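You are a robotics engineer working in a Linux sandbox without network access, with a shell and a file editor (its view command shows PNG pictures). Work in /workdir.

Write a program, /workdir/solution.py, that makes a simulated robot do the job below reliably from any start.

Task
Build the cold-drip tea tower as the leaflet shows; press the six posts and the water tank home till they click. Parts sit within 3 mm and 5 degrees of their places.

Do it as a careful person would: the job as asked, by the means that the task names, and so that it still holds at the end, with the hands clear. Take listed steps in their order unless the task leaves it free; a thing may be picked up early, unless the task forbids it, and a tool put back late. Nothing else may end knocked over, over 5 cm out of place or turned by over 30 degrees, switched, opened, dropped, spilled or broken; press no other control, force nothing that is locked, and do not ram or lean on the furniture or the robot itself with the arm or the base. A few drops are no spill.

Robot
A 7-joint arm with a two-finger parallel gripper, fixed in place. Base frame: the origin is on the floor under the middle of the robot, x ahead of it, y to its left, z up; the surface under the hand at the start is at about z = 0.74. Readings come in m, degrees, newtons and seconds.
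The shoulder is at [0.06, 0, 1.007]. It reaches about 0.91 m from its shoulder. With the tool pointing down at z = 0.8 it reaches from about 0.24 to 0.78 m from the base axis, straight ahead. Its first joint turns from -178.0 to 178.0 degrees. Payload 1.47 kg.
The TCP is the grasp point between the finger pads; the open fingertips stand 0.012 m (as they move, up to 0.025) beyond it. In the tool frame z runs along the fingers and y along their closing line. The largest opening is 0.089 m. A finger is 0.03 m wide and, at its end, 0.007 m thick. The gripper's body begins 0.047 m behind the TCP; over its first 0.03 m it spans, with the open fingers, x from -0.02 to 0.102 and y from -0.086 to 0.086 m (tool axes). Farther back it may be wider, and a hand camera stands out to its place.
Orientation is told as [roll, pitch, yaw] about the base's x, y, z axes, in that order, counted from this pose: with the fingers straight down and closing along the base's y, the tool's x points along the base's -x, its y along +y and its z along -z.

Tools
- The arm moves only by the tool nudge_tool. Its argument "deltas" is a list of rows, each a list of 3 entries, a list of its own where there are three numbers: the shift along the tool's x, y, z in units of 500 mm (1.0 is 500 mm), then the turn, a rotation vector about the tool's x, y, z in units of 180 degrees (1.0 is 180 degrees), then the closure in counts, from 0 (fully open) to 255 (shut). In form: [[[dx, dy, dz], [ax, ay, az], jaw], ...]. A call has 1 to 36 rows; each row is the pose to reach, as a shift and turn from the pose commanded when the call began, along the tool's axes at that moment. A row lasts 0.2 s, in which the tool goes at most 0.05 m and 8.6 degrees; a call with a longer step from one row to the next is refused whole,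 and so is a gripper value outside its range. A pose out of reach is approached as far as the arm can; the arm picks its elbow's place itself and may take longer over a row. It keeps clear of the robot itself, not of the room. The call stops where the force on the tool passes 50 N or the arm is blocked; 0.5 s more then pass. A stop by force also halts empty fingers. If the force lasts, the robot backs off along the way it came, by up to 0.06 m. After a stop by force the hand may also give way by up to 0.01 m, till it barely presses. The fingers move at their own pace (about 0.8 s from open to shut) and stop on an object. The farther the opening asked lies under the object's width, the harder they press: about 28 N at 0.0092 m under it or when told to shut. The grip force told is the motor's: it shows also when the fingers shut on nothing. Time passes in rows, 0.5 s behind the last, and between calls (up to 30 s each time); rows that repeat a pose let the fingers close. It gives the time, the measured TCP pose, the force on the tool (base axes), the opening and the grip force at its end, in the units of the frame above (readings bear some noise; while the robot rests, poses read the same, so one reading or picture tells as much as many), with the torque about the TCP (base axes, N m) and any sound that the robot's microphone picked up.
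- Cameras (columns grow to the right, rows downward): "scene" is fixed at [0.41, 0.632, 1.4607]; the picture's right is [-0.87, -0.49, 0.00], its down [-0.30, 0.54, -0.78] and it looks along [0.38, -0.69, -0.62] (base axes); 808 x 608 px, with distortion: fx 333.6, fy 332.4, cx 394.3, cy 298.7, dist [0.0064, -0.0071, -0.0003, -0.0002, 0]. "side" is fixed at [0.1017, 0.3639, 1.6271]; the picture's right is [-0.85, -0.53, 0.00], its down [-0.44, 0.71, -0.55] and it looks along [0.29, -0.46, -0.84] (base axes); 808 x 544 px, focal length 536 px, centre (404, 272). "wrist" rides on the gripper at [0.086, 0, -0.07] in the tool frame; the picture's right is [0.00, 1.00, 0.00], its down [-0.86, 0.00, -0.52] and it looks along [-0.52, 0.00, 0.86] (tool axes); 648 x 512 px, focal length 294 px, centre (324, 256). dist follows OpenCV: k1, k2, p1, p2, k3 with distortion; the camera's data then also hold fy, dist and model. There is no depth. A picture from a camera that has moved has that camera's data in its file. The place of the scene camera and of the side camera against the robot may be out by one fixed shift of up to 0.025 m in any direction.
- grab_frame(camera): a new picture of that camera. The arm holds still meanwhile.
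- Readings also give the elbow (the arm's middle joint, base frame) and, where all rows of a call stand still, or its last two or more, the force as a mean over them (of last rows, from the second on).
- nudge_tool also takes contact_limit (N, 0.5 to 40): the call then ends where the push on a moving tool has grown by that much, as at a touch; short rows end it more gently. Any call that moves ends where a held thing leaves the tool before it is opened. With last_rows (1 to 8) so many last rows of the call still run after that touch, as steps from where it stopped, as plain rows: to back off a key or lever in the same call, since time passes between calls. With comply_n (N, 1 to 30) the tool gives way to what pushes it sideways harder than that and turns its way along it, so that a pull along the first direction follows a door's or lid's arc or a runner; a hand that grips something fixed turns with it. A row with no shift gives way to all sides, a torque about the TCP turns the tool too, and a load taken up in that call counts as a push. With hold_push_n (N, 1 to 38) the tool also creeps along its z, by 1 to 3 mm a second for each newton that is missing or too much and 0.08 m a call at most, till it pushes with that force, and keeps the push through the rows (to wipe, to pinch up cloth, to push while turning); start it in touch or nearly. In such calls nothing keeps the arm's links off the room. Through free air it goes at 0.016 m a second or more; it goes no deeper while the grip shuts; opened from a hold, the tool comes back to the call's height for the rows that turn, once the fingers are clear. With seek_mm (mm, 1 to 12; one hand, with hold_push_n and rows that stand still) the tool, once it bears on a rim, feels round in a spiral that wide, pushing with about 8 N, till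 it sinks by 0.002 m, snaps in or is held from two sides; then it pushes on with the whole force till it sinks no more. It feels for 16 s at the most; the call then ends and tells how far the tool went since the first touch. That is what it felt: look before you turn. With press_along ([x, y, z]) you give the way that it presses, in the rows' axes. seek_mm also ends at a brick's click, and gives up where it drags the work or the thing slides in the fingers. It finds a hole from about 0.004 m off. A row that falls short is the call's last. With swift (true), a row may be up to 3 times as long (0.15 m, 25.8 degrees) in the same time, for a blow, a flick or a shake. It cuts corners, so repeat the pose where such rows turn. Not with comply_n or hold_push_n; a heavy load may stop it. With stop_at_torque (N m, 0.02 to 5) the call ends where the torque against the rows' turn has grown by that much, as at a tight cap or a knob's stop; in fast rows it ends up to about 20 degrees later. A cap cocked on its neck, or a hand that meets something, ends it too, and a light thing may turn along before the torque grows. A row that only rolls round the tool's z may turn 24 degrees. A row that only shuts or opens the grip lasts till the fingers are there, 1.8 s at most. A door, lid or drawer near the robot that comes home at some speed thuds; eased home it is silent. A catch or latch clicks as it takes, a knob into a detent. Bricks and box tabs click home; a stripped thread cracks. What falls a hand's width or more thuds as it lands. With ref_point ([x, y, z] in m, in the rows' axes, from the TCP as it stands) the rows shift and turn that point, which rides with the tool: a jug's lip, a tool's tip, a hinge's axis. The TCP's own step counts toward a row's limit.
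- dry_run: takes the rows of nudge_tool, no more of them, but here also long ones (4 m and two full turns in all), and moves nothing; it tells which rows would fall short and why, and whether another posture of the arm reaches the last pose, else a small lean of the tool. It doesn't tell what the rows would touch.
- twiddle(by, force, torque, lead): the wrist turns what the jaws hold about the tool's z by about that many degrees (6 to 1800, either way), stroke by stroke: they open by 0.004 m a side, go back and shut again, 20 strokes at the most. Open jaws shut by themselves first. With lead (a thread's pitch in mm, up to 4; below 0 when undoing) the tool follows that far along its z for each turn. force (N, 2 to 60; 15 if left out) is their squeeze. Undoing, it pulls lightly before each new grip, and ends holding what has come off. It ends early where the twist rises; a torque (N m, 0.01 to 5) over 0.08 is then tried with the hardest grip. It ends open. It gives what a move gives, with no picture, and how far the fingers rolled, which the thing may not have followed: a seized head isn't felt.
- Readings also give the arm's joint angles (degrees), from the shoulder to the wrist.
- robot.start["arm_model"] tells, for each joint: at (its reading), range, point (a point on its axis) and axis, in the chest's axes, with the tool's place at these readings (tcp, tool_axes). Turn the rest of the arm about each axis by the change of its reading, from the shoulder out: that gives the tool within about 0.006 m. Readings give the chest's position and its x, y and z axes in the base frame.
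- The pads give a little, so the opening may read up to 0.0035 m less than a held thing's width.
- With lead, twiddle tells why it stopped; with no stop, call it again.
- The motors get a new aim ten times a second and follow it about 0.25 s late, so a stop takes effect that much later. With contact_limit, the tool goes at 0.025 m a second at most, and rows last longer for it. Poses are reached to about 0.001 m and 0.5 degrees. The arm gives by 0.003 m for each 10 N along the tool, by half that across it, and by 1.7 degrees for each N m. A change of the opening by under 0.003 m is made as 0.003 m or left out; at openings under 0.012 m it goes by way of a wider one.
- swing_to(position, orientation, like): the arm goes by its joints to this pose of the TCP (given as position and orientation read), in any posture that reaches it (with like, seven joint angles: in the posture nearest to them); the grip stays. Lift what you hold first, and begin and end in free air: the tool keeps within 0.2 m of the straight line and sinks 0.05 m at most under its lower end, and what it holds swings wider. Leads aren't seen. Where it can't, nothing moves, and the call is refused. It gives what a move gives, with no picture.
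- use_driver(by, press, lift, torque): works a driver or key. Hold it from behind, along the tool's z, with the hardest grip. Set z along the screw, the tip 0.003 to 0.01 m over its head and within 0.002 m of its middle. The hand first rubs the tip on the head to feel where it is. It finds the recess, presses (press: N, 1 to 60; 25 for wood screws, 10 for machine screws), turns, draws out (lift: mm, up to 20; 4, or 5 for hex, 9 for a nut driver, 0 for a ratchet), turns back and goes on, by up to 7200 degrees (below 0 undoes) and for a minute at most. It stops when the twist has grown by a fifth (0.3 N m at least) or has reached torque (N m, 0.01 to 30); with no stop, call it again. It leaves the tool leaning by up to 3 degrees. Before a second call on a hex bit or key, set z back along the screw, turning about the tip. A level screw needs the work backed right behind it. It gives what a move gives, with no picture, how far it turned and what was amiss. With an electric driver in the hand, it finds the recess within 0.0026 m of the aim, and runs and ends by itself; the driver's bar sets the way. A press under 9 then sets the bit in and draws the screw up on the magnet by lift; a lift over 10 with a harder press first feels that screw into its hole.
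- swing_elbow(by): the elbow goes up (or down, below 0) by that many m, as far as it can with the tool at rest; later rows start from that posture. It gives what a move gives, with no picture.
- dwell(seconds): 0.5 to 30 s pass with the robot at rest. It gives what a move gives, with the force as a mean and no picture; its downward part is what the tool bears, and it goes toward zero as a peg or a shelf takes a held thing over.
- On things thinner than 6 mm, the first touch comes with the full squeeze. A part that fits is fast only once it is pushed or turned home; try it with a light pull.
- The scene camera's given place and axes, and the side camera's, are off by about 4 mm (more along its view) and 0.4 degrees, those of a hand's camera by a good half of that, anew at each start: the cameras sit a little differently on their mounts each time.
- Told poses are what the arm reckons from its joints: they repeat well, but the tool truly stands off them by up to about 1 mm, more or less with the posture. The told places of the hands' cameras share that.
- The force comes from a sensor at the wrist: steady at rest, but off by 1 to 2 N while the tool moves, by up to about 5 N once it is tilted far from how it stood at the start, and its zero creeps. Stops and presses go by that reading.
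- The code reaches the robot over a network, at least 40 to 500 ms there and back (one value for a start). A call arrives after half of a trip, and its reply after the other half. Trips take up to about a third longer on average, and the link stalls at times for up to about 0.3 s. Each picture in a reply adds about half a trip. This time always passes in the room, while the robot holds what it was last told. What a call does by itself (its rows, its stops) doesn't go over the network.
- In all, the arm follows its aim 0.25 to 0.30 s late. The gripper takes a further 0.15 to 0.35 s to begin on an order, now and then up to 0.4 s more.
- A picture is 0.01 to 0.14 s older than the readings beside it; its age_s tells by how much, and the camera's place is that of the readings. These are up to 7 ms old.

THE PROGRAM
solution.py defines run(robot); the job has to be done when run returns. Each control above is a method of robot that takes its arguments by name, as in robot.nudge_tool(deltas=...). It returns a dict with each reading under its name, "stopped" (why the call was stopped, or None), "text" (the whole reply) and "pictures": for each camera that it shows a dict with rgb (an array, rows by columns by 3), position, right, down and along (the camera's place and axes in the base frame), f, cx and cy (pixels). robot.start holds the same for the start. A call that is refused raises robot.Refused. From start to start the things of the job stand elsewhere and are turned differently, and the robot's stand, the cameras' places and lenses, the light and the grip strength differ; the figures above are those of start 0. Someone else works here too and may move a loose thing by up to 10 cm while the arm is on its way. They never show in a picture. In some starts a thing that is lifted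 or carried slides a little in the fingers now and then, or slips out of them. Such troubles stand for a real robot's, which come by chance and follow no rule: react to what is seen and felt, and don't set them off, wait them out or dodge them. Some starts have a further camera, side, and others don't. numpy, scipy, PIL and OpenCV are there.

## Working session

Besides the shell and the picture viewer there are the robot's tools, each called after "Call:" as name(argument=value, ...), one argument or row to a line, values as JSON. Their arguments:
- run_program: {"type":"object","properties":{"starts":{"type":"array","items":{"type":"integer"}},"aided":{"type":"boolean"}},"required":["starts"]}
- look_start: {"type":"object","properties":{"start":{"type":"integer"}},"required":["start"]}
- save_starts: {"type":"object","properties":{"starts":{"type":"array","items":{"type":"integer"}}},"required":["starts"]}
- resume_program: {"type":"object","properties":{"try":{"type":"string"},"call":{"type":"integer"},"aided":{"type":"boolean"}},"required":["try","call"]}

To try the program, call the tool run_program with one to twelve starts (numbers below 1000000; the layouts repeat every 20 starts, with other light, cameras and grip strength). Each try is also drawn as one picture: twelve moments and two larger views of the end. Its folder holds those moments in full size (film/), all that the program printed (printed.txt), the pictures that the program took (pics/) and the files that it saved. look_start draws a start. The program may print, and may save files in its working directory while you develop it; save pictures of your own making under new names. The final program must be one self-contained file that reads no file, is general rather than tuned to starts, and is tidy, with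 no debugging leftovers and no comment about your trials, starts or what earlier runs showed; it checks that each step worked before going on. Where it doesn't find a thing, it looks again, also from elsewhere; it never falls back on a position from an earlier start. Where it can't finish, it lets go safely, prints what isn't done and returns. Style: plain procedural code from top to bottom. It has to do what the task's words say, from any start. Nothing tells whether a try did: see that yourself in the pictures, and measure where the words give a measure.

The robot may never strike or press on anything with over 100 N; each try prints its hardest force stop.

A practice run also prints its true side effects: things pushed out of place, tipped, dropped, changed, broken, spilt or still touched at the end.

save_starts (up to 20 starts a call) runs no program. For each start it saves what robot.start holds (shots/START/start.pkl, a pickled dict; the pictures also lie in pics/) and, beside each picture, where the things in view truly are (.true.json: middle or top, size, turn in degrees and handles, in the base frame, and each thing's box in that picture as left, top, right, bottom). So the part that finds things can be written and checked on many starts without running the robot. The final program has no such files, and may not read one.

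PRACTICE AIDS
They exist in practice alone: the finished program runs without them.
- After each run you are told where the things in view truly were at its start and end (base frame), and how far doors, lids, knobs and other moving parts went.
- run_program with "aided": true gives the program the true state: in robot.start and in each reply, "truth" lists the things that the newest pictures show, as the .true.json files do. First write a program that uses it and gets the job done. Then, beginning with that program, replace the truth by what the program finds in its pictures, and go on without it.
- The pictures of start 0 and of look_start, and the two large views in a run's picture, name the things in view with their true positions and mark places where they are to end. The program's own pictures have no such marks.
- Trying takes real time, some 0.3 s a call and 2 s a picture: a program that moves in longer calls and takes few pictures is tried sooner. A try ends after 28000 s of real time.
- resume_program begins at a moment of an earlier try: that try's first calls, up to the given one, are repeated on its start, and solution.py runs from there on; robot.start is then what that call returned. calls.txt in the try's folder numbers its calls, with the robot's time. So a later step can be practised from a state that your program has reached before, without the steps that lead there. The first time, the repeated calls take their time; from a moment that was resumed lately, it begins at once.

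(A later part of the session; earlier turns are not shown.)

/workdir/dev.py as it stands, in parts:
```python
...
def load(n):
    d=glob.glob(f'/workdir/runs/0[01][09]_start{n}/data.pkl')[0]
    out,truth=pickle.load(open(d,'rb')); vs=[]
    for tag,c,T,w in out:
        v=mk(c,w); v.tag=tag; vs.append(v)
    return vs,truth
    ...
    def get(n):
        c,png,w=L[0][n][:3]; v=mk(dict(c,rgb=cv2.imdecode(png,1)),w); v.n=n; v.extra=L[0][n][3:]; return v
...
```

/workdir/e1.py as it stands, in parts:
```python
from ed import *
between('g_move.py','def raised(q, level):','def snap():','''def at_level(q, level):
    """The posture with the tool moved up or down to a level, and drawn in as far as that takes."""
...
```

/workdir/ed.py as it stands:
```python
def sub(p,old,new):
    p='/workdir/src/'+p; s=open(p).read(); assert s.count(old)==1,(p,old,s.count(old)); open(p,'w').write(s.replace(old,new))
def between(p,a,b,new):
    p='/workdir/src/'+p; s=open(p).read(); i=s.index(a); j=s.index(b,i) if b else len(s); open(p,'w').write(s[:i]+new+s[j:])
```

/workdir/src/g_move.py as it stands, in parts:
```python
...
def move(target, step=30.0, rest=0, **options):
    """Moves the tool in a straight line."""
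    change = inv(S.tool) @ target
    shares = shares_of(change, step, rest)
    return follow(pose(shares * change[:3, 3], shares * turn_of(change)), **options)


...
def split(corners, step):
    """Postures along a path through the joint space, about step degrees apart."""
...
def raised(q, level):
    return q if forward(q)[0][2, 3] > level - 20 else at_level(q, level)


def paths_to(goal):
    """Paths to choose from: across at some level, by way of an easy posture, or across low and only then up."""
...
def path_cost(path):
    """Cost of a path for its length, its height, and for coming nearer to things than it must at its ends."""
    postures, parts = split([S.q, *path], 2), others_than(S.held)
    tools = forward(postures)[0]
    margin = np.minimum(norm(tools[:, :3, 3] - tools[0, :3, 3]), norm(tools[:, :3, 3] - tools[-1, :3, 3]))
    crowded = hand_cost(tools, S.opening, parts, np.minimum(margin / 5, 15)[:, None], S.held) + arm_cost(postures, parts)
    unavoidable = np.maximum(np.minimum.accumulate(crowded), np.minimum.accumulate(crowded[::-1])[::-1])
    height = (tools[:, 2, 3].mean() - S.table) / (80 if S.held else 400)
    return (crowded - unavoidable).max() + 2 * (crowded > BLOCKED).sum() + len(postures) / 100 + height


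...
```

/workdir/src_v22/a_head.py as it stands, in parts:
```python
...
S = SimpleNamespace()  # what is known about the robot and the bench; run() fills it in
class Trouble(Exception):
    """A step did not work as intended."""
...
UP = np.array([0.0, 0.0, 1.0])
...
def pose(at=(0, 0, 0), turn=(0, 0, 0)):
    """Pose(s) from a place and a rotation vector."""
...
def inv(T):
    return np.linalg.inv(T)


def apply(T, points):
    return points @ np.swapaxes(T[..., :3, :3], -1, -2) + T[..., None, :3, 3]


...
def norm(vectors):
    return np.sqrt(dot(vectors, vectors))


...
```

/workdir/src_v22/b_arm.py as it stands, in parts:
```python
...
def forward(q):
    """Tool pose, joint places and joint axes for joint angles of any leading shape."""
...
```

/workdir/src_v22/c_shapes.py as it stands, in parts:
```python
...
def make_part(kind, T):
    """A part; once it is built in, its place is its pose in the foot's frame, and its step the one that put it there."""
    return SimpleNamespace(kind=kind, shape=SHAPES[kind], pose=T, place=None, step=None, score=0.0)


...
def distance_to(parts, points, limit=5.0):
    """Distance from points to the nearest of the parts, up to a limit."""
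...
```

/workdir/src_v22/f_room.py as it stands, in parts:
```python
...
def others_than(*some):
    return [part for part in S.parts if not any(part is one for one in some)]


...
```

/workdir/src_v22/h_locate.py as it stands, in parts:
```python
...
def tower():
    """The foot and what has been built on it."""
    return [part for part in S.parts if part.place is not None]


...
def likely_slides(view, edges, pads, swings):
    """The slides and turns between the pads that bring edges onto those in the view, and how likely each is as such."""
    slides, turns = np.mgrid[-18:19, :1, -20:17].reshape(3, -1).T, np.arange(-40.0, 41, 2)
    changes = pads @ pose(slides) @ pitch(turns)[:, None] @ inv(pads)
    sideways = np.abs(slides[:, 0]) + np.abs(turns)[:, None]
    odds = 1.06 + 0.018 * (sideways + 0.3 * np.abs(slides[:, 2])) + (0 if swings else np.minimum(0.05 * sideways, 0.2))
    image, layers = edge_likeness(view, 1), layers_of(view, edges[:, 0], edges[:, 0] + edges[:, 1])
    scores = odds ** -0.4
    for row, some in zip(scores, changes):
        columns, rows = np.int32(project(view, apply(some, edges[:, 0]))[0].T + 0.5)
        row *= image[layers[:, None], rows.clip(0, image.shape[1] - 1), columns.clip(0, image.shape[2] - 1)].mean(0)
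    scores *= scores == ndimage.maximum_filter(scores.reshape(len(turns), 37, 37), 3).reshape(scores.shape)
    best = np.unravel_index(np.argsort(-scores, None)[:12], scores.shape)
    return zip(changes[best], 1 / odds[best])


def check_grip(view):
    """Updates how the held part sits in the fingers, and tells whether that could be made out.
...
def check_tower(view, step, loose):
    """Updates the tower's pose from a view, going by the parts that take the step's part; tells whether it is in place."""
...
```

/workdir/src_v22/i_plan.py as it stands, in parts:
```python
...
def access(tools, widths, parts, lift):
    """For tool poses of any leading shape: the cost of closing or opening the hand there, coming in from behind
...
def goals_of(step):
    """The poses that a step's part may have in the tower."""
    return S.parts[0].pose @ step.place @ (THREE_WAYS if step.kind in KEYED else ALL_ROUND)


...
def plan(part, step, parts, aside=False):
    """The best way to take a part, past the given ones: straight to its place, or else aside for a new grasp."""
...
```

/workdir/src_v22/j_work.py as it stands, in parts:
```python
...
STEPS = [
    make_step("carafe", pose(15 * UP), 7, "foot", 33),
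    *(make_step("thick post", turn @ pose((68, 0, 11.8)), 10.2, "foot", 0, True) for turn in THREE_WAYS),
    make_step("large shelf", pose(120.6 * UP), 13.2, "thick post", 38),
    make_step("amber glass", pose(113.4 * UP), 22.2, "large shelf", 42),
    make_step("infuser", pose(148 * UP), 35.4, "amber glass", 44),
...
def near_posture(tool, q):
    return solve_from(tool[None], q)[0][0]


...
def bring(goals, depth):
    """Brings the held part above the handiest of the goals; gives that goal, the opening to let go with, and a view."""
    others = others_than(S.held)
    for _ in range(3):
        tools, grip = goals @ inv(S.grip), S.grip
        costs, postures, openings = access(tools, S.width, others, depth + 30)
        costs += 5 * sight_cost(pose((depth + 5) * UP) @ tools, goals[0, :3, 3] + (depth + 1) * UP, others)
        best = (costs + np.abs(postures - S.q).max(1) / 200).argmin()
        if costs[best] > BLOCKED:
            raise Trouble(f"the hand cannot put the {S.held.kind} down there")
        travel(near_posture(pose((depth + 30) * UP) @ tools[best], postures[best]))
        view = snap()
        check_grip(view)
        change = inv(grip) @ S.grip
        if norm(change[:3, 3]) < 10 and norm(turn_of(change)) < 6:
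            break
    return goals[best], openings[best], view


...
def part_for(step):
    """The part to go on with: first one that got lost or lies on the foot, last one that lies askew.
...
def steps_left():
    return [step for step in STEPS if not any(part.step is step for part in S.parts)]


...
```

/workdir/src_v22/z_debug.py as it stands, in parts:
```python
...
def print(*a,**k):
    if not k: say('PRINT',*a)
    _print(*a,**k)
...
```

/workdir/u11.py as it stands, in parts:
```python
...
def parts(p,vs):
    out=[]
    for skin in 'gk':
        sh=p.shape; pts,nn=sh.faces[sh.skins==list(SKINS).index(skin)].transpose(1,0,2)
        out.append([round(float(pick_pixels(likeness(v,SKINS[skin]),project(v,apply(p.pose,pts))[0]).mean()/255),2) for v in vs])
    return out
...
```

```bash
cd /workdir; export OMP_NUM_THREADS=1 OPENBLAS_NUM_THREADS=1; cat > u26.py <<'EOF'
from dev import *
import re
def old_paths(goal):
    paths = [[S.q, raised(S.q, level), raised(goal, level), goal] for level in S.table + np.arange(150, 480, 45)]
    middle = np.array([(S.q[0] + goal[0]) / 2, -15, 0, 85, 0, 85, (S.q[6] + goal[6]) / 2])
    return [split(path, 40) for path in paths + [[*path[:2], middle, *path[2:]] for path in paths[::3]]]
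def old_cost(path):
    postures=split([S.q,*path],2); z=forward(postures)[0][:,2,3].mean()
    return path_cost(path)-(z-S.table)/80+z/400
def prof(path):
    postures=split([S.q,*path],1); tools=forward(postures)[0]
    pts=apply(tools@S.grip,S.held.shape.faces[:300,0]); low=pts[...,2].min(1)-S.table
    d=np.r_[0,np.cumsum(norm(np.diff(tools[:,:3,3],axis=0)))]
    gap=distance_to(others_than(S.held),pts,100.).min(1); mid=(d>40)&(d<d[-1]-60)
    return 'len %4.0f n%d low'%(d[-1],len(path)),np.interp([50,100,200,300],d,low).round().astype(int),'mean %3.0f gap %3.0f'%(np.trapz(low,d)/d[-1],gap[mid].min() if mid.any() else -1)
S.chance=np.random.default_rng(0)
for run in sys.argv[1:]:
  fs=sorted(glob.glob(f'runs/{run}/state*.pkl'),key=lambda f:int(re.findall(r'(\d+)\.pkl',f)[0]))
  for f in fs[1:]:
    d=pickle.load(open(f,'rb')); S.parts=[]; S.held=None
    for k,T,pl in d.pop('parts'): S.parts.append(make_part(k,T)); S.parts[-1].place=pl; S.parts[-1].score=.5
    for p in tower()[1:]: p.step=min((s for s in STEPS if s.kind==p.kind),key=lambda s:norm(s.place[:3,3]-p.place[:3,3]))
    S.__dict__.update(d); S.clutter=np.float32(S.clutter)
    step=steps_left()[0]; part=part_for(step); way=plan(part,step,others_than(part))
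    if way.rest is not None or way.cost>100: continue
    S.held,S.width,S.grip,S.opening=part,way.width,inv(way.grasp),way.width
    S.tool=pose(40*UP)@way.start@way.grasp; S.q=near_posture(S.tool,way.posture); part.pose=S.tool@S.grip
    tools=goals_of(step)@inv(S.grip); costs,postures,_=access(tools,S.width,others_than(part),step.depth+30)
    best=(costs+np.abs(postures-S.q).max(1)/200).argmin(); goal=near_posture(pose((step.depth+30)*UP)@tools[best],postures[best])
    t=time.time(); new=min(paths_to(goal),key=path_cost); t=time.time()-t
    old=min(old_paths(goal),key=old_cost)
    print('%-12s'%part.kind,*prof(old),'|',*prof(new),'%.1fs'%t,flush=True)
EOF
python u26.py 021_start93 021_start106 020_start70 2>&1 | grep -v Warn
```

```text
  return 'len %4.0f n%d low'%(d[-1],len(path)),np.interp([50,100,200,300],d,low).round().astype(int),'mean %3.0f gap %3.0f'%(np.trapz(low,d)/d[-1],gap[mid].min() if mid.any() else -1)
thick post   len  355 n1 low [50 52 53 53] mean  52 gap  24 | len  355 n1 low [50 52 53 53] mean  52 gap  24 0.2s
thick post   len  264 n1 low [49 50 52 52] mean  51 gap  32 | len  264 n1 low [49 50 52 52] mean  51 gap  32 0.2s
thick post   len  666 n4 low [105 155 185 186] mean 159 gap  43 | len  677 n4 low [ 49  50  49 138] mean 115 gap  34 0.2s
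large shelf  len  462 n3 low [100 150 212 212] mean 181 gap  78 | len  368 n2 low [101 151 166 165] mean 148 gap  31 0.1s
amber glass  len  503 n3 low [103 151 219 216] mean 188 gap  81 | len  408 n3 low [ 99 146 169 164] mean 150 gap  29 0.2s
infuser      len  613 n3 low [ 98 146 186 194] mean 180 gap  32 | len  631 n4 low [ 93 136 136 136] mean 150 gap  28 0.2s
dish         len  542 n2 low [100 150 211 215] mean 191 gap  31 | len  544 n4 low [101 151 164 164] mean 173 gap  29 0.2s
thin post    len  344 n2 low [ 66  82 116 150] mean 107 gap  30 | len  367 n3 low [ 54  60 108 142] mean 100 gap  29 0.2s
thin post    len  374 n2 low [ 66  82 114 144] mean 109 gap  47 | len  406 n3 low [ 54  58 104 135] mean  99 gap  45 0.2s
thin post    len  831 n4 low [102 152 251 283] mean 242 gap  34 | len  814 n4 low [ 49  52  57 102] mean 172 gap  34 0.2s
thin post    len  841 n5 low [ 94 143 243 284] mean 240 gap  34 | len  836 n5 low [60 60 60 79] mean 170 gap  34 0.2s
Traceback (most recent call last):
  File "/workdir/u26.py", line 24, in <module>
    step=steps_left()[0]; part=part_for(step); way=plan(part,step,others_than(part))
                               ~~~~~~~~^^^^^^
  File "/workdir/main.py", line 1568, in part_for
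    raise Trouble(f"the {step.kind} is not to be found")
dev.Trouble: the thin post is not to be found
```

```bash
cd /workdir; export OMP_NUM_THREADS=1 OPENBLAS_NUM_THREADS=1; sed -i 's/    step=steps_left()\[0\]; part=part_for(step); way=plan(part,step,others_than(part))/    step=steps_left()[0]\n    try: part=part_for(step)\n    except Trouble: continue\n    way=plan(part,step,others_than(part))/; s/np.trapz/np.trapezoid/' u26.py; python u26.py 021_start106 020_start70 021_start109 2>&1 | grep -v Warn; grep -h "TRUTH moved" runs/02*/log.txt runs/01[89]*/log.txt | cut -c1-120
```

```text
thick post   len  352 n3 low [95 98 99 95] mean  92 gap  32 | len  264 n1 low [51 53 54 52] mean  52 gap  31 0.2s
thick post   len  524 n3 low [105 155 185 185] mean 152 gap  33 | len  524 n3 low [105 155 185 185] mean 152 gap  33 0.1s
thick post   len  582 n3 low [105 155 184 183] mean 154 gap  46 | len  575 n4 low [ 48  49 132 184] mean 125 gap  48 0.2s
large shelf  len  327 n2 low [ 96 143 167 165] mean 144 gap  33 | len  327 n2 low [ 96 143 167 165] mean 144 gap  33 0.1s
amber glass  len  332 n2 low [ 99 149 178 172] mean 151 gap  40 | len  332 n2 low [ 99 149 178 172] mean 151 gap  40 0.1s
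infuser      len  757 n3 low [101 150 248 269] mean 234 gap  88 | len  524 n2 low [ 61  77 111 144] mean 130 gap  21 0.2s
dish         len  603 n3 low [ 97 147 246 256] mean 219 gap  60 | len  534 n4 low [ 74  75  77 177] mean 145 gap  30 0.2s
dish         len  529 n2 low [ 98 148 211 217] mean 191 gap  34 | len  534 n4 low [ 74  75  77 177] mean 145 gap  30 0.2s
dish         len  603 n3 low [ 98 147 246 256] mean 219 gap  60 | len  533 n4 low [ 74  75  77 177] mean 145 gap  30 0.2s
thin post    len  544 n3 low [105 155 243 249] mean 207 gap  29 | len  544 n5 low [106 107 169 243] mean 184 gap  29 0.2s
thin post    len  347 n3 low [106 151 152 160] mean 141 gap  30 | len  347 n3 low [106 151 152 160] mean 141 gap  30 0.1s
thin post    len  630 n3 low [104 154 241 240] mean 208 gap  19 | len  708 n4 low [ 52  56  99 198] mean 187 gap  29 0.2s
small shelf  len  672 n3 low [ 99 149 248 258] mean 226 gap  32 | len  763 n5 low [100 150 167 167] mean 212 gap  53 0.2s
nozzle       len  494 n3 low [ 96 144 206 238] mean 202 gap  34 | len  494 n3 low [ 96 144 206 238] mean 202 gap  34 0.2s
tank         len  626 n3 low [ 97 124 176 206] mean 192 gap  35 | len  597 n3 low [ 76  92 157 189] mean 177 gap  32 0.2s
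lid          len  751 n3 low [100 147 242 335] mean 336 gap  84 | len  476 n2 low [ 97 146 246 302] mean 240 gap  20 0.1s
carafe       len  342 n3 low [ 97 106 108  94] mean  97 gap  48 | len  236 n1 low [47 51 53 52] mean  50 gap  30 0.1s
carafe       len  313 n4 low [98 84 71 65] mean  79 gap  43 | len  313 n4 low [98 84 71 65] mean  79 gap  43 0.1s
thick post   len  380 n3 low [ 96  99 102  97] mean  94 gap  29 | len  293 n1 low [52 55 55 52] mean  54 gap  23 0.2s
thick post   len  432 n3 low [106 140 140 140] mean 123 gap  32 | len  251 n1 low [49 50 51 52] mean  50 gap  16 0.2s
thick post   len  580 n3 low [105 155 182 181] mean 154 gap  44 | len  575 n4 low [ 48  49 134 183] mean 126 gap  48 0.2s
large shelf  len 1008 n5 low [100 147 233 314] mean 313 gap  83 | len  536 n3 low [103 153 249 259] mean 210 gap  90 0.1s
amber glass  len  718 n5 low [103 153 249 204] mean 182 gap  52 | len  703 n6 low [101 109  92  88] mean 145 gap  30 0.2s
infuser      len  654 n3 low [ 99 149 226 223] mean 198 gap  40 | len  615 n4 low [100 136 136 136] mean 152 gap  29 0.2s
dish         len  459 n3 low [ 96 146 219 234] mean 193 gap  40 | len  463 n4 low [ 76  76 140 215] mean 155 gap  35 0.2s
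thin post    len  593 n4 low [105 154 243 253] mean 211 gap  29 | len  593 n5 low [106 108 124 224] mean 178 gap  29 0.2s
thin post    len  376 n3 low [107 151 153 159] mean 143 gap  33 | len  376 n4 low [106 106 152 158] mean 132 gap  32 0.2s
thin post    len  649 n3 low [103 153 241 240] mean 209 gap  17 | len  646 n5 low [106 106 106 168] mean 171 gap  17 0.2s
small shelf  len  562 n2 low [ 98 147 246 263] mean 222 gap  20 | len  568 n4 low [ 99 123 123 186] mean 181 gap  21 0.2s
small shelf  len  562 n2 low [ 98 147 246 263] mean 222 gap  33 | len  568 n4 low [ 99 123 123 186] mean 181 gap  30 0.2s
nozzle       len  812 n5 low [ 97 147 246 278] mean 230 gap  39 | len  781 n7 low [100 150 136 141] mean 203 gap  50 0.3s
tank         len  706 n3 low [ 94 144 242 245] mean 221 gap  41 | len  766 n4 low [ 95 145 148 145] mean 199 gap  50 0.2s
lid          len  533 n3 low [ 93 141 241 335] mean 262 gap  48 | len  489 n3 low [ 94 143 243 315] mean 248 gap  38 0.1s
thick post   len  553 n4 low [106 141 148 148] mean 130 gap  31 | len  375 n2 low [53 56 58 56] mean  55 gap  16 0.2s
thick post   len  283 n2 low [53 55 55 52] mean  54 gap  33 | len  283 n2 low [53 55 55 52] mean  54 gap  33 0.2s
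thick post   len  713 n4 low [106 156 196 202] mean 168 gap  47 | len  710 n4 low [ 52  53  51 126] mean 118 gap  54 0.2s
large shelf  len  787 n3 low [ 96 146 245 303] mean 249 gap  92 | len  787 n3 low [ 96 146 245 303] mean 249 gap  92 0.2s
amber glass  len  578 n3 low [ 99 147 178 180] mean 163 gap  38 | len  522 n3 low [ 89 101 125 144] mean 131 gap  28 0.2s
infuser      len  729 n3 low [100 150 247 262] mean 228 gap  84 | len  658 n4 low [95 90 86 91] mean 144 gap  40 0.2s
dish         len  578 n3 low [ 99 149 248 255] mean 217 gap  60 | len  506 n4 low [100 150 164 196] mean 174 gap  29 0.2s
thin post    len  381 n2 low [ 68  85 116 144] mean 111 gap  29 | len  412 n3 low [ 55  59 107 135] mean 102 gap  29 0.2s
thin post    len  475 n3 low [105 117 136 150] mean 135 gap  46 | len  473 n3 low [ 54  57  63 125] mean  99 gap  39 0.2s
thin post    len  727 n4 low [103 153 252 286] mean 239 gap  33 | len  715 n4 low [ 53  57 100 200] mean 189 gap  33 0.2s
small shelf  len  524 n2 low [ 96 146 245 266] mean 219 gap  37 | len  530 n4 low [ 97 124 126 225] mean 186 gap  35 0.2s
nozzle       len  497 n2 low [ 98 148 236 249] mean 210 gap  33 | len  497 n2 low [ 98 148 236 249] mean 210 gap  33 0.2s
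tank         len  980 n6 low [ 93 140 239 331] mean 324 gap  63 | len  980 n6 low [ 93 140 239 331] mean 324 gap  63 0.2s
lid          len  694 n4 low [ 95 145 243 327] mean 324 gap  46 | len  428 n3 low [ 94 143 242 313] mean 233 gap  26 0.1s
 432    TRUTH moved small carafe [477. 331. 807.] [477. 332. 794.]
 455    TRUTH moved small carafe [174. 380. 779.] [240. 381. 766.]
 522    TRUTH moved small carafe [402. 441. 807.] [403. 441. 794.]
 862    TRUTH moved amber brewing glass [644. 110. 811.] [644. 110. 765.]
1406    TRUTH moved water tank [645.  58. 815.] [645.  54. 769.]
1527    TRUTH moved drip nozzle [515.  81. 797.] [515.  82. 753.]
 456    TRUTH moved small carafe [523. -67. 806.] [520. -69. 794.]
 670    TRUTH moved large oak shelf [524. 204. 747.] [557. 258. 747.]
 735    TRUTH moved large oak shelf [481. 263. 844.] [500. 231. 747.]
 807    TRUTH moved large oak shelf [473. 268. 852.] [445. 217. 747.]
 454    TRUTH moved small carafe [ 423. -124.  807.] [ 422. -124.  794.]
 452    TRUTH moved small carafe [523.   3. 806.] [523.   3. 794.]
1434    TRUTH moved tank lid [364.  94. 753.] [365. 106. 753.]
 446    TRUTH moved small carafe [472. 449. 807.] [473. 448. 794.]
 808    TRUTH moved drip dish [679. 134. 748.] [688. 155. 748.]
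1113    TRUTH moved tower foot [473. 449. 751.] [477. 443. 751.]
1113    TRUTH moved small carafe [473. 449. 794.] [478. 442. 794.]
1123    TRUTH moved tower foot [477. 443. 751.] [588. 406. 751.]
1123    TRUTH moved small carafe [478. 442. 794.] [587. 406. 794.]
1123    TRUTH moved drip dish [468. 441. 946.] [686. 486. 764.]
1321    TRUTH moved small oak shelf [482. 148. 793.] [483. 148. 747.]
 487    TRUTH moved small carafe [416. 423. 807.] [417. 423. 794.]
 404    TRUTH moved small carafe [515. 423. 807.] [515. 423. 794.]
 832    TRUTH moved drip dish [711.  83. 748.] [718.  10. 748.]
 476    TRUTH moved small carafe [ 554. -143.  806.] [ 554. -143.  794.]
 942    TRUTH moved water tank [ 451. -329.  814.] [ 449. -331.  769.]
 482    TRUTH moved small carafe [227. 361. 808.] [226. 361. 794.]
1370    TRUTH moved water tank [ 226.  370. 1036.] [ 44. 883. 769.]
1376    TRUTH moved water tank [ 44. 883. 769.] [  2. 970. 769.]
 485    TRUTH moved small carafe [526. -94. 807.] [527. -93. 794.]
1075    TRUTH moved water tank [527. 103. 814.] [526. 110. 769.]
 470    TRUTH moved small carafe [473. 449. 807.] [473. 449. 794.]
 400    TRUTH moved small carafe [ 421. -122.  807.] [ 422. -124.  794.]
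1947    TRUTH moved drip nozzle [ 233. -514.  761.] [ 359. -639.  753.]
 409    TRUTH moved small carafe [471. -46. 806.] [472. -46. 794.]
1074    TRUTH moved water tank [ 429. -447.  814.] [ 432. -454.  769.]
 432    TRUTH moved small carafe [404. 441. 807.] [403. 440. 794.]
 789    TRUTH moved amber brewing glass [644. 110. 808.] [648. 109. 766.]
1230    TRUTH moved water tank [645.  80. 813.] [646.  79. 769.]
1345    TRUTH moved drip nozzle [530.  87. 798.] [528.  87. 754.]
 397    TRUTH moved small carafe [522.   3. 806.] [523.   3. 794.]
 648    TRUTH moved large oak shelf [535. 283. 747.] [574. 371. 747.]
 394    TRUTH moved small carafe [473. 448. 807.] [473. 449. 794.]
 605    TRUTH moved large oak shelf [254. 591. 747.] [269. 538. 747.]
 805    TRUTH moved drip dish [679. 134. 748.] [667. 207. 748.]
 805    TRUTH moved water tank [616. 230. 769.] [615. 244. 769.]
 862    TRUTH moved water tank [596.  56. 814.] [593.  57. 769.]
 748    TRUTH moved small carafe [226. 361. 806.] [226. 361. 794.]
 320    TRUTH moved small carafe [287. 297. 779.] [354. 259. 766.]
 365    TRUTH moved small carafe [476. 331. 807.] [476. 331. 794.]
 644    TRUTH moved tower foot [477. 331. 751.] [482. 325. 751.]
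 644    TRUTH moved small carafe [476. 331. 794.] [482. 326. 794.]
 707    TRUTH moved large oak shelf [336. 520. 822.] [317. 521. 747.]
 770    TRUTH moved large oak shelf [318. 539. 825.] [318. 517. 747.]
 876    TRUTH moved amber brewing glass [698. 270. 775.] [644. 404. 775.]
 973    TRUTH moved amber brewing glass [265. 533. 811.] [265. 532. 766.]
1147    TRUTH moved drip dish [332. 392. 813.] [353. 428. 748.]
1499    TRUTH moved drip nozzle [737. 141. 753.] [916. 136. 761.]
1664    TRUTH moved drip nozzle [598. -43. 813.] [615. -83. 750.]
1755    TRUTH moved water tank [568.  80. 768.] [ -6764.  -3837. -60010.]
4923    TRUTH moved tower foot [481. 325. 751.] [488. 321. 751.]
4923    TRUTH moved small carafe [481. 325. 794.] [487. 322. 794.]
 348    TRUTH moved small carafe [417. 423. 806.] [417. 423. 794.]
 343    TRUTH moved small carafe [ 294. -250.  779.] [ 418. -198.  779.]
 388    TRUTH moved small carafe [526. -93. 807.] [527. -93. 794.]
1214    TRUTH moved large oak shelf [221. 648. 793.] [221. 647. 747.]
```

```bash
cd /workdir; export OMP_NUM_THREADS=1 OPENBLAS_NUM_THREADS=1; python - <<'EOF'
from ed import *
sub('g_move.py','(80 if S.held else 400)','(100 if S.held else 400)')
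sub('j_work.py','''        check_grip(view)
        if not check_tower(view, step, S.held):
            break''','''        if not check_grip(view) and S.failures < 2:
            move(pose(30 * UP) @ S.tool, step=8)
            raise Trouble(f"it is not clear how the {step.kind} sits in the fingers")
        if not check_tower(view, step, S.held):
            break''')
EOF
cat u25.py; cat hand3.py
```

```text
import dev
from dev import *
s=open('src_v21/h_locate.py').read(); old=dict(vars(dev)); exec(s[s.index('def likely_slides'):s.index('def check_tower')],old)
H=pickle.load(open('hand3.pkl','rb')); t=time.time()
def err(p,h):
    e=p.shape.edges[:,0]; c=apply(p.pose,((e.min(0)+e.max(0))/2)[None])[0]
    if not h['truth']: return '?'
    t=min(h['truth'],key=lambda t:norm(1000*np.array(t['centre'])-c))
    return '%s tilt %.1f/%s'%((c-1000*np.array(t['centre'])).round(1),tilt_of(p.pose),t.get('tilt'))
for i,h in enumerate(H):
    v,p=handview(h); S.origin=h['origin']; S.width=min((g[0] for g in GRIPS[p.kind]),key=lambda w:abs(w-h['w']))
    old['check_grip'](v); a=p.pose; ea=err(p,h); S.grip=h['grip']
    ok=check_grip(v); d=inv(a)@p.pose
    if not ok or norm(d[:3,3])>.7 or norm(turn_of(d))>.7: print(i,h['run'],h['n'],h['kind'],ok,'diff',d[:3,3].round(1),turn_of(d).round(1),'old',ea,'new',err(p,h),flush=True)
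print(time.time()-t)
from dev import *
out=[]
for d in sorted(glob.glob('runs/01[58]_*')+glob.glob('runs/02*')):
    L=pickle.load(open(d+'/log.pkl','rb')); k=0
    for n,(c,png,w,st,held,truth) in enumerate(L[0]):
        if held is None: k=0; continue
        tr=truth.get('things',[]) if isinstance(truth,dict) else truth or []
        if k<1: out.append(dict(run=d[5:],n=n,k=k,c=c,png=png,w=w,st=st,kind=held[0],grip=held[1],mount=L[2],table=L[3],truth=[t for t in tr if NAMES.get(t['name'])==held[0]],
              origin=min((T for kk,T,pl in L[0][n-1][3] if kk==held[0] and pl is None),key=lambda T:norm(T[:3,3]-pickle.loads(pickle.dumps(np.array(L[0][n-1][0]['position'])*1000))))))
        k+=1
pickle.dump(out,open('hand3.pkl','wb')); print(len(out))
```

```bash
cd /workdir; export OMP_NUM_THREADS=1 OPENBLAS_NUM_THREADS=1; python - <<'EOF'
from ed import *
sub('h_locate.py','odds = 1.06 + 0.018 * (sideways + 0.3 * np.abs(slides[:, 2])) + (0 if swings else np.minimum(0.05 * sideways, 0.2))',
 'odds = 1.08 + 0.018 * (sideways + 0.3 * np.abs(slides[:, 2])) + (0 if swings else np.minimum(0.08 * sideways, 0.22))')
EOF
sed -n '/def likely_slides/,/def check_tower/p' src_v21/h_locate.py | head -40; python u25.py
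```

```text
def likely_slides(view, edges, pads, swings):
    """The slides and turns between the pads that bring edges onto those in the view, and how far-fetched each is."""
    slides, turns = np.mgrid[-18:19, :1, -20:17].reshape(3, -1).T, np.arange(-24.0, 25, 2)
    changes = pads @ pose(slides) @ pitch(turns)[:, None] @ inv(pads)
    sideways = np.abs(slides[:, 0]) + np.abs(turns)[:, None]
    costs = 0.012 * (sideways + 0.3 * np.abs(slides[:, 2])) + (0 if swings else np.minimum(0.03 * sideways, 0.12))
    image, layers = edge_likeness(view, 1), layers_of(view, edges[:, 0], edges[:, 0] + edges[:, 1])
    scores = -costs / 3
    for row, some in zip(scores, changes):
        columns, rows = np.int32(project(view, apply(some, edges[:, 0]))[0].T + 0.5)
        row += image[layers[:, None], rows.clip(0, image.shape[1] - 1), columns.clip(0, image.shape[2] - 1)].mean(0) / 255
    scores *= scores == ndimage.maximum_filter(scores.reshape(len(turns), 37, 37), 3).reshape(scores.shape)
    best = np.unravel_index(np.argsort(-scores, None)[:12], scores.shape)
    return zip(changes[best], costs[best] + 0.04)


def check_grip(view):
    """Updates how the held part sits in the fingers. One that hangs straight has little cause to move but down."""
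    part, start = S.held, view.tool @ S.grip
    swings = part.kind in SHELVES or tilt_of(S.origin) > 10
    pads = view.tool @ pose((fingertip(S.width) - 8) * UP) @ pitch(bearing(view.tool[2, [2, 0]]))
    play = (0.3, 0.3, 0.3, 0.1, 0.3, 0.1) if swings else (0.15, 0.3, 0.7, 0.1, 0.1, 0.1)
    part.pose = start
    edges, fits = visible_edges(view, [part], tower()), []
    for change, cost in [(np.eye(4), 0), *likely_slides(view, edges[:120], pads, swings)] if len(edges) > 20 else []:
        part.pose = change @ start
        fit = refine([part], [view], pads, play, (3, 2, 1.4, 1), tower())
        shown = len(visible_edges(view, [part], tower())) / len(edges)
        fits.append((fit * min(1, shown / 0.85) ** 0.5 - cost, part.pose))
    part.pose = max(fits, key=lambda fit: fit[0], default=(0, start))[1]
    if part.kind == "nozzle":
        refine([part], [view], part.pose, (0.01, 0.01, 0.01, 0.01, 0.01, 4))
    S.grip = inv(view.tool) @ part.pose


def check_tower(view, step, loose):
2 015_start63 60 thick post True diff [ 0.9 -0.  -0.3] [-0.  0.  0.] old [-0.2 -0.4  0.8] tilt 0.1/0 new [-1.1 -0.5  0.6] tilt 0.0/0
20 015_start65 68 amber glass True diff [-4.6  0.4 -0.7] [ 0.1  4.  -0. ] old [-1.2  4.6  3. ] tilt 0.2/7 new [-1.1  2.4  2.2] tilt 4.2/7
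42 015_start70 213 amber glass True diff [1.4 0.1 0.2] [-0.  -1.2  0. ] old [ 1.5 -1.2 -1.6] tilt 90.7/90 new [ 1.3 -1.2 -2.3] tilt 89.6/90
59 015_start72 165 lid True diff [ 0.8 -0.2 -0.9] [-0.  0.  0.] old [0.3 0.7 0.5] tilt 0.3/1 new [-0.4  1.2 -0.4] tilt 0.3/1
105 018_start80 350 lid True diff [-0.8  0.1  1. ] [ 0. -0. -0.] old [-0.1 -0.5 -1.1] tilt 0.2/2 new [ 0.6 -0.8 -0.1] tilt 0.2/2
163 018_start93 96 dish True diff [-1.9 -0.   1.7] [0. 0. 0.] old [-1.8 -1.5  7. ] tilt 0.2/180 new [-0.7 -0.   8.7] tilt 0.2/180
200 020_start104 124 lid True diff [ 0.7  0.  -0.8] [ 0.  0. -0.] old [ 0.1 -1.   0.1] tilt 0.1/0 new [-0.3 -1.6 -0.7] tilt 0.1/0
279 020_start93 147 nozzle True diff [-0.7  0.4 -1.3] [ 0.  -0.  -0.8] old [-0.8 -0.1 -1. ] tilt 0.2/2 new [-1.1 -0.7 -2.3] tilt 0.2/2
330 021_start115 56 thick post True diff [-0.3  0.2  2.4] [-0.2  0.1 -0. ] old [-1.1 -2.9 -1.1] tilt 0.4/0 new [-0.6 -2.9  1.3] tilt 0.2/0
341 021_start115 122 tank True diff [-25.4   0.4   2.6] [ 0.1 22.3 -0. ] old [  2.2 -13.5  -0.4] tilt 0.4/22 new [ 0.  -1.6 -0.3] tilt 22.4/22
363 021_start93 74 amber glass True diff [ 1.1 -0.4 -0.5] [-0. -0.  0.] old [-0.1  0.  -0.8] tilt 0.2/0 new [ 0.5 -1.  -1.3] tilt 0.2/0
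226.11168336868286
```

```bash
cd /workdir; sh build.sh src/z_debug.py
```

```text
(no output)
```

Call:
run_program(
  starts=[121,122,123,125,127,134],
  aided=true,
)

```text
start 121: the program ran to its end; ended at 1367 s after 859 calls; force stops 0; side effects: none; picture: runs/022_start121/film.png
truly, at the start (base frame, m): tower foot middle [0.38, 0.249, 0.751], turned 49.0 degrees; small carafe middle [0.282, 0.365, 0.779], turned 160.0 degrees; large oak shelf middle [0.406, 0.536, 0.747], turned 112.0 degrees; amber brewing glass middle [0.618, 0.407, 0.775], turned 47.0 degrees; steel infuser middle [0.693, -0.012, 0.763], turned -101.0 degrees; drip dish middle [0.583, -0.024, 0.748], turned -51.0 degrees; small oak shelf middle [0.582, 0.17, 0.747], turned -125.0 degrees; drip nozzle middle [0.537, 0.385, 0.761], turned 21.0 degrees; tank lid middle [0.487, 0.091, 0.753], turned 1.0 degrees; thick post middle [0.126, 0.541, 0.808], turned -43.0 degrees; thick post middle [0.164, 0.505, 0.808], turned -43.0 degrees; thick post middle [0.202, 0.47, 0.808], turned -43.0 degrees; thin post middle [0.087, 0.5, 0.8], turned -43.0 degrees; thin post middle [0.125, 0.465, 0.8], turned -43.0 degrees; thin post middle [0.163, 0.429, 0.8], turned -43.0 degrees; water tank middle [0.769, 0.069, 0.769], turned -171.0 degrees
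truly, at the end (base frame, m): tower foot middle [0.38, 0.249, 0.751], turned 49.0 degrees; small carafe middle [0.381, 0.249, 0.794], turned 125.0 degrees; large oak shelf middle [0.367, 0.259, 0.868], turned 49.0 degrees; amber brewing glass middle [0.38, 0.248, 0.888], turned -8.0 degrees; steel infuser middle [0.38, 0.248, 0.911], turned -69.0 degrees; drip dish middle [0.38, 0.247, 0.936], turned -32.0 degrees; small oak shelf middle [0.391, 0.251, 0.965], turned -71.0 degrees; drip nozzle middle [0.384, 0.243, 0.972], turned 51.0 degrees; tank lid middle [0.38, 0.245, 1.058], turned 5.0 degrees; thick post middle [0.445, 0.271, 0.812], turned -159.0 degrees; thick post middle [0.329, 0.293, 0.812], turned -54.0 degrees; thick post middle [0.367, 0.182, 0.812], turned -9.0 degrees; thin post middle [0.371, 0.203, 0.917], turned 126.0 degrees; thin post middle [0.346, 0.278, 0.917], turned -40.0 degrees; thin post middle [0.424, 0.263, 0.917], turned -159.0 degrees; water tank middle [0.38, 0.246, 1.016], turned 79.0 degrees
The tower is built.
real time 1581

start 122: the program ran to its end; ended at 1448 s after 900 calls; force stops 0; side effects: none; picture: runs/022_start122/film.png
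truly, at the start (base frame, m): tower foot middle [0.472, -0.045, 0.751], turned 8.0 degrees; small carafe middle [0.287, 0.271, 0.779], turned 88.0 degrees; large oak shelf middle [0.555, 0.258, 0.747], turned -161.0 degrees; amber brewing glass middle [0.739, -0.332, 0.775], turned 64.0 degrees; steel infuser middle [0.482, -0.475, 0.763], turned -135.0 degrees; drip dish middle [0.376, -0.362, 0.748], turned 89.0 degrees; small oak shelf middle [0.441, -0.248, 0.747], turned 167.0 degrees; drip nozzle middle [0.662, -0.336, 0.761], turned 14.0 degrees; tank lid middle [0.302, -0.251, 0.753], turned -165.0 degrees; thick post middle [0.405, 0.302, 0.808], turned -90.0 degrees; thick post middle [0.405, 0.25, 0.808], turned -90.0 degrees; thick post middle [0.405, 0.198, 0.808], turned -90.0 degrees; thin post middle [0.349, 0.302, 0.8], turned -90.0 degrees; thin post middle [0.349, 0.25, 0.8], turned -90.0 degrees; thin post middle [0.349, 0.198, 0.8], turned -90.0 degrees; water tank middle [0.482, -0.277, 0.768], turned 64.0 degrees
truly, at the end (base frame, m): tower foot middle [0.472, -0.045, 0.751], turned 8.0 degrees; small carafe middle [0.471, -0.045, 0.794], turned -23.0 degrees; large oak shelf middle [0.458, -0.057, 0.868], turned 128.0 degrees; amber brewing glass middle [0.471, -0.046, 0.888], turned 162.0 degrees; steel infuser middle [0.47, -0.046, 0.911], turned -82.0 degrees; drip dish middle [0.469, -0.046, 0.936], turned 127.0 degrees; small oak shelf middle [0.462, -0.054, 0.965], turned 128.0 degrees; drip nozzle middle [0.472, -0.053, 0.972], turned 9.0 degrees; tank lid middle [0.471, -0.048, 1.058], turned -132.0 degrees; thick post middle [0.463, 0.022, 0.812], turned -97.0 degrees; thick post middle [0.535, -0.071, 0.812], turned -142.0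 degrees; thick post middle [0.418, -0.087, 0.812], turned -158.0 degrees; thin post middle [0.514, -0.063, 0.917], turned -172.0 degrees; thin post middle [0.435, -0.074, 0.917], turned 37.0 degrees; thin post middle [0.465, -0.001, 0.917], turned -67.0 degrees; water tank middle [0.471, -0.048, 1.016], turned 47.0 degrees
Trying again: the lid is no longer where it was.
The tower is built.
real time 1779

start 123: the program ran to its end; ended at 1823 s after 914 calls; force stops 0; side effects: none; picture: runs/022_start123/film.png
truly, at the start (base frame, m): tower foot middle [0.612, 0.033, 0.751], turned 95.0 degrees; small carafe middle [0.454, 0.168, 0.779], turned -86.0 degrees; large oak shelf middle [0.641, 0.371, 0.747], turned -141.0 degrees; amber brewing glass middle [0.695, -0.392, 0.775], turned -21.0 degrees; steel infuser middle [0.547, -0.281, 0.763], turned -90.0 degrees; drip dish middle [0.377, -0.299, 0.748], turned 80.0 degrees; small oak shelf middle [0.501, -0.141, 0.747], turned -9.0 degrees; drip nozzle middle [0.482, -0.367, 0.761], turned -27.0 degrees; tank lid middle [0.434, 0.014, 0.753], turned -153.0 degrees; thick post middle [0.446, 0.437, 0.808], turned -83.0 degrees; thick post middle [0.453, 0.386, 0.808], turned -83.0 degrees; thick post middle [0.459, 0.334, 0.808], turned -83.0 degrees; thin post middle [0.39, 0.43, 0.8], turned -83.0 degrees; thin post middle [0.397, 0.378, 0.8], turned -83.0 degrees; thin post middle [0.404, 0.327, 0.8], turned -83.0 degrees; water tank middle [0.506, -0.238, 0.77], turned -58.0 degrees
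truly, at the end (base frame, m): tower foot middle [0.613, 0.033, 0.751], turned 96.0 degrees; small carafe middle [0.613, 0.033, 0.794], turned -131.0 degrees; large oak shelf middle [0.624, 0.019, 0.868], turned -144.0 degrees; amber brewing glass middle [0.614, 0.033, 0.888], turned 11.0 degrees; steel infuser middle [0.615, 0.034, 0.911], turned -68.0 degrees; drip dish middle [0.615, 0.034, 0.936], turned 101.0 degrees; small oak shelf middle [0.619, 0.043, 0.965], turned -24.0 degrees; drip nozzle middle [0.62, 0.033, 0.972], turned 96.0 degrees; tank lid middle [0.614, 0.033, 1.058], turned -116.0 degrees; thick post middle [0.545, 0.026, 0.812], turned 178.0 degrees; thick post middle [0.652, -0.022, 0.812], turned -152.0 degrees; thick post middle [0.641, 0.095, 0.812], turned -136.0 degrees; thin post middle [0.64, -0.004, 0.917], turned 135.0 degrees; thin post middle [0.568, 0.028, 0.917], turned -167.0 degrees; thin post middle [0.633, 0.075, 0.917], turned -92.0 degrees; water tank middle [0.614, 0.033, 1.016], turned 31.0 degrees
Trying again: the amber glass is no longer where it was.
The tower is built.
real time 2040

start 125: the program ran to its end; ended at 1427 s after 926 calls; force stops 0; side effects: none; picture: runs/022_start125/film.png
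truly, at the start (base frame, m): tower foot middle [0.5, 0.046, 0.751], turned 131.0 degrees; small carafe middle [0.343, 0.461, 0.779], turned -177.0 degrees; large oak shelf middle [0.565, 0.266, 0.747], turned -5.0 degrees; amber brewing glass middle [0.671, -0.129, 0.767], turned 126.0 degrees; steel infuser middle [0.345, -0.393, 0.763], turned -70.0 degrees; drip dish middle [0.446, -0.393, 0.748], turned 10.0 degrees; small oak shelf middle [0.436, -0.205, 0.747], turned -82.0 degrees; drip nozzle middle [0.675, -0.254, 0.761], turned 54.0 degrees; tank lid middle [0.303, -0.144, 0.753], turned -80.0 degrees; thick post middle [0.425, 0.343, 0.808], turned -84.0 degrees; thick post middle [0.43, 0.291, 0.808], turned -84.0 degrees; thick post middle [0.435, 0.24, 0.808], turned -84.0 degrees; thin post middle [0.369, 0.337, 0.8], turned -84.0 degrees; thin post middle [0.374, 0.286, 0.8], turned -84.0 degrees; thin post middle [0.38, 0.234, 0.8], turned -84.0 degrees; water tank middle [0.348, -0.254, 0.769], turned 133.0 degrees
truly, at the end (base frame, m): tower foot middle [0.5, 0.046, 0.751], turned 131.0 degrees; small carafe middle [0.501, 0.046, 0.794], turned 148.0 degrees; large oak shelf middle [0.497, 0.064, 0.868], turned 10.0 degrees; amber brewing glass middle [0.501, 0.047, 0.888], turned -135.0 degrees; steel infuser middle [0.502, 0.047, 0.911], turned -15.0 degrees; drip dish middle [0.502, 0.046, 0.936], turned 74.0 degrees; small oak shelf middle [0.499, 0.058, 0.965], turned 11.0 degrees; drip nozzle middle [0.506, 0.051, 0.972], turned 130.0 degrees; tank lid middle [0.502, 0.048, 1.058], turned 6.0 degrees; thick post middle [0.487, 0.113, 0.812], turned -88.0 degrees; thick post middle [0.564, 0.024, 0.812], turned -134.0 degrees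; thick post middle [0.448, 0.002, 0.812], turned -132.0 degrees; thin post middle [0.465, 0.017, 0.917], turned 47.0 degrees; thin post middle [0.544, 0.031, 0.917], turned -134.0 degrees; thin post middle [0.492, 0.092, 0.917], turned -58.0 degrees; water tank middle [0.502, 0.047, 1.016], turned 115.0 degrees
Trying again: the dish slipped out of the fingers.
Trying again: the small shelf slipped out of the fingers.
Trying again: the small shelf slipped out of the fingers.
The tower is built.
real time 1784

start 127: the program ran to its end; ended at 1414 s after 839 calls; force stops 0; side effects: none; picture: runs/022_start127/film.png
truly, at the start (base frame, m): tower foot middle [0.525, -0.044, 0.751], turned -136.0 degrees; small carafe middle [0.346, 0.024, 0.779], turned 141.0 degrees; large oak shelf middle [0.552, 0.248, 0.747], turned 133.0 degrees; amber brewing glass middle [0.497, -0.391, 0.775], turned -81.0 degrees; steel infuser middle [0.414, -0.493, 0.763], turned 177.0 degrees; drip dish middle [0.354, -0.398, 0.748], turned -91.0 degrees; small oak shelf middle [0.446, -0.236, 0.747], turned -90.0 degrees; drip nozzle middle [0.662, -0.441, 0.761], turned -99.0 degrees; tank lid middle [0.267, -0.091, 0.753], turned -111.0 degrees; thick post middle [0.388, 0.284, 0.808], turned -107.0 degrees; thick post middle [0.373, 0.235, 0.808], turned -107.0 degrees; thick post middle [0.358, 0.185, 0.808], turned -107.0 degrees; thin post middle [0.335, 0.301, 0.8], turned -107.0 degrees; thin post middle [0.32, 0.251, 0.8], turned -107.0 degrees; thin post middle [0.304, 0.201, 0.8], turned -107.0 degrees; water tank middle [0.345, -0.294, 0.769], turned 83.0 degrees
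truly, at the end (base frame, m): tower foot middle [0.525, -0.044, 0.751], turned -137.0 degrees; small carafe middle [0.526, -0.044, 0.794], turned 90.0 degrees; large oak shelf middle [0.508, -0.048, 0.868], turned 104.0 degrees; amber brewing glass middle [0.525, -0.043, 0.888], turned -34.0 degrees; steel infuser middle [0.525, -0.043, 0.911], turned -140.0 degrees; drip dish middle [0.524, -0.042, 0.936], turned -48.0 degrees; small oak shelf middle [0.528, -0.032, 0.965], turned -16.0 degrees; drip nozzle middle [0.523, -0.049, 0.972], turned -15.0 degrees; tank lid middle [0.524, -0.042, 1.058], turned -171.0 degrees; thick post middle [0.572, -0.094, 0.812], turned -139.0 degrees; thick post middle [0.459, -0.06, 0.812], turned -169.0 degrees; thick post middle [0.544, 0.021, 0.812], turned -115.0 degrees; thin post middle [0.48, -0.054, 0.917], turned 77.0 degrees; thin post middle [0.538, 0.001, 0.917], turned -109.0 degrees; thin post middle [0.557, -0.077, 0.917], turned 162.0 degrees; water tank middle [0.524, -0.043, 1.016], turned 103.0 degrees
The tower is built.
real time 1622

start 134: the program ran to its end; ended at 1464 s after 865 calls; force stops 0; side effects: none; picture: runs/022_start134/film.png
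truly, at the start (base frame, m): tower foot middle [0.484, 0.273, 0.751], turned -36.0 degrees; small carafe middle [0.308, 0.196, 0.779], turned 124.0 degrees; large oak shelf middle [0.386, 0.573, 0.747], turned -64.0 degrees; amber brewing glass middle [0.65, 0.106, 0.775], turned -21.0 degrees; steel infuser middle [0.73, 0.035, 0.763], turned -45.0 degrees; drip dish middle [0.566, -0.05, 0.748], turned -46.0 degrees; small oak shelf middle [0.74, -0.124, 0.747], turned -169.0 degrees; drip nozzle middle [0.658, 0.342, 0.761], turned 44.0 degrees; tank lid middle [0.469, 0.058, 0.753], turned 28.0 degrees; thick post middle [0.175, 0.414, 0.808], turned -25.0 degrees; thick post middle [0.222, 0.392, 0.808], turned -25.0 degrees; thick post middle [0.27, 0.37, 0.808], turned -25.0 degrees; thin post middle [0.152, 0.363, 0.8], turned -25.0 degrees; thin post middle [0.199, 0.341, 0.8], turned -25.0 degrees; thin post middle [0.246, 0.319, 0.8], turned -25.0 degrees; water tank middle [0.566, -0.048, 0.783], turned 150.0 degrees
truly, at the end (base frame, m): tower foot middle [0.484, 0.273, 0.751], turned -36.0 degrees; small carafe middle [0.485, 0.273, 0.794], turned 87.0 degrees; large oak shelf middle [0.495, 0.287, 0.868], turned -36.0 degrees; amber brewing glass middle [0.485, 0.273, 0.888], turned -12.0 degrees; steel infuser middle [0.486, 0.272, 0.911], turned -37.0 degrees; drip dish middle [0.485, 0.272, 0.936], turned -23.0 degrees; small oak shelf middle [0.49, 0.263, 0.965], turned -156.0 degrees; drip nozzle middle [0.492, 0.273, 0.972], turned 83.0 degrees; tank lid middle [0.486, 0.275, 1.058], turned 21.0 degrees; thick post middle [0.512, 0.211, 0.812], turned -152.0 degrees; thick post middle [0.417, 0.281, 0.812], turned -30.0 degrees;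 thick post middle [0.525, 0.328, 0.812], turned -76.0 degrees; thin post middle [0.439, 0.279, 0.917], turned 0.0 degrees; thin post middle [0.503, 0.231, 0.917], turned -167.0 degrees; thin post middle [0.512, 0.31, 0.917], turned 43.0 degrees; water tank middle [0.486, 0.274, 1.016], turned 170.0 degrees
The tower is built.
real time 1734
```

```bash
cd /workdir; export OMP_NUM_THREADS=1 OPENBLAS_NUM_THREADS=1; ls runs/022_start121 | grep -v state; python - <<'EOF'
from dev import *
L=pickle.load(open('runs/022_start121/log.pkl','rb'))
tr=L[0][-1][5]; print(type(tr)); 
for t in (tr.get('things') if isinstance(tr,dict) else tr): print(t)
EOF
```

```text
calls.txt
film
film.png
log.pkl
log.txt
pics
printed.txt
solution.py
<class 'list'>
{'name': 'tower foot', 'centre': [0.38, 0.249, 0.751], 'size': [0.172, 0.172, 0.022], 'yaw': 49.0, 'tilt': 0, 'foot_top_z': [0.74, 0.762]}
{'name': 'small carafe', 'centre': [0.381, 0.249, 0.794], 'size': [0.053, 0.053, 0.078], 'yaw': 125.0, 'tilt': 0, 'foot_top_z': [0.755, 0.833]}
{'name': 'large oak shelf', 'centre': [0.367, 0.259, 0.868], 'size': [0.149, 0.133, 0.015], 'yaw': 49.0, 'tilt': 0, 'foot_top_z': [0.86, 0.875]}
{'name': 'amber brewing glass', 'centre': [0.38, 0.248, 0.888], 'size': [0.052, 0.052, 0.07], 'yaw': -8.0, 'tilt': 0, 'foot_top_z': [0.853, 0.923]}
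{'name': 'steel infuser', 'centre': [0.38, 0.248, 0.911], 'size': [0.054, 0.054, 0.047], 'yaw': -69.0, 'tilt': 0, 'foot_top_z': [0.887, 0.934]}
{'name': 'drip dish', 'centre': [0.38, 0.247, 0.936], 'size': [0.054, 0.054, 0.017], 'yaw': -32.0, 'tilt': 0, 'foot_top_z': [0.927, 0.944]}
{'name': 'small oak shelf', 'centre': [0.391, 0.251, 0.965], 'size': [0.109, 0.098, 0.015], 'yaw': -71.0, 'tilt': 0, 'foot_top_z': [0.957, 0.972]}
{'name': 'drip nozzle', 'centre': [0.384, 0.243, 0.972], 'size': [0.03, 0.042, 0.042], 'yaw': 51.0, 'tilt': 0, 'foot_top_z': [0.951, 0.993]}
{'name': 'tank lid', 'centre': [0.38, 0.245, 1.058], 'size': [0.059, 0.059, 0.027], 'yaw': 5.0, 'tilt': 0, 'foot_top_z': [1.044, 1.071]}
{'name': 'thick post', 'centre': [0.445, 0.271, 0.812], 'size': [0.021, 0.021, 0.122], 'yaw': -159.0, 'tilt': 0, 'foot_top_z': [0.751, 0.873]}
{'name': 'thick post', 'centre': [0.329, 0.293, 0.812], 'size': [0.021, 0.021, 0.122], 'yaw': -54.0, 'tilt': 0, 'foot_top_z': [0.751, 0.873]}
{'name': 'thick post', 'centre': [0.367, 0.182, 0.812], 'size': [0.021, 0.021, 0.122], 'yaw': -9.0, 'tilt': 0, 'foot_top_z': [0.751, 0.873]}
{'name': 'thin post', 'centre': [0.371, 0.203, 0.917], 'size': [0.015, 0.015, 0.106], 'yaw': 126.0, 'tilt': 0, 'foot_top_z': [0.864, 0.97]}
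{'name': 'thin post', 'centre': [0.346, 0.278, 0.917], 'size': [0.015, 0.015, 0.106], 'yaw': -40.0, 'tilt': 0, 'foot_top_z': [0.864, 0.97]}
{'name': 'thin post', 'centre': [0.424, 0.263, 0.917], 'size': [0.015, 0.015, 0.106], 'yaw': -159.0, 'tilt': 0, 'foot_top_z': [0.864, 0.97]}
{'name': 'water tank', 'centre': [0.38, 0.246, 1.016], 'size': [0.058, 0.058, 0.07], 'yaw': 79.0, 'tilt': 0, 'foot_top_z': [0.981, 1.051]}
```

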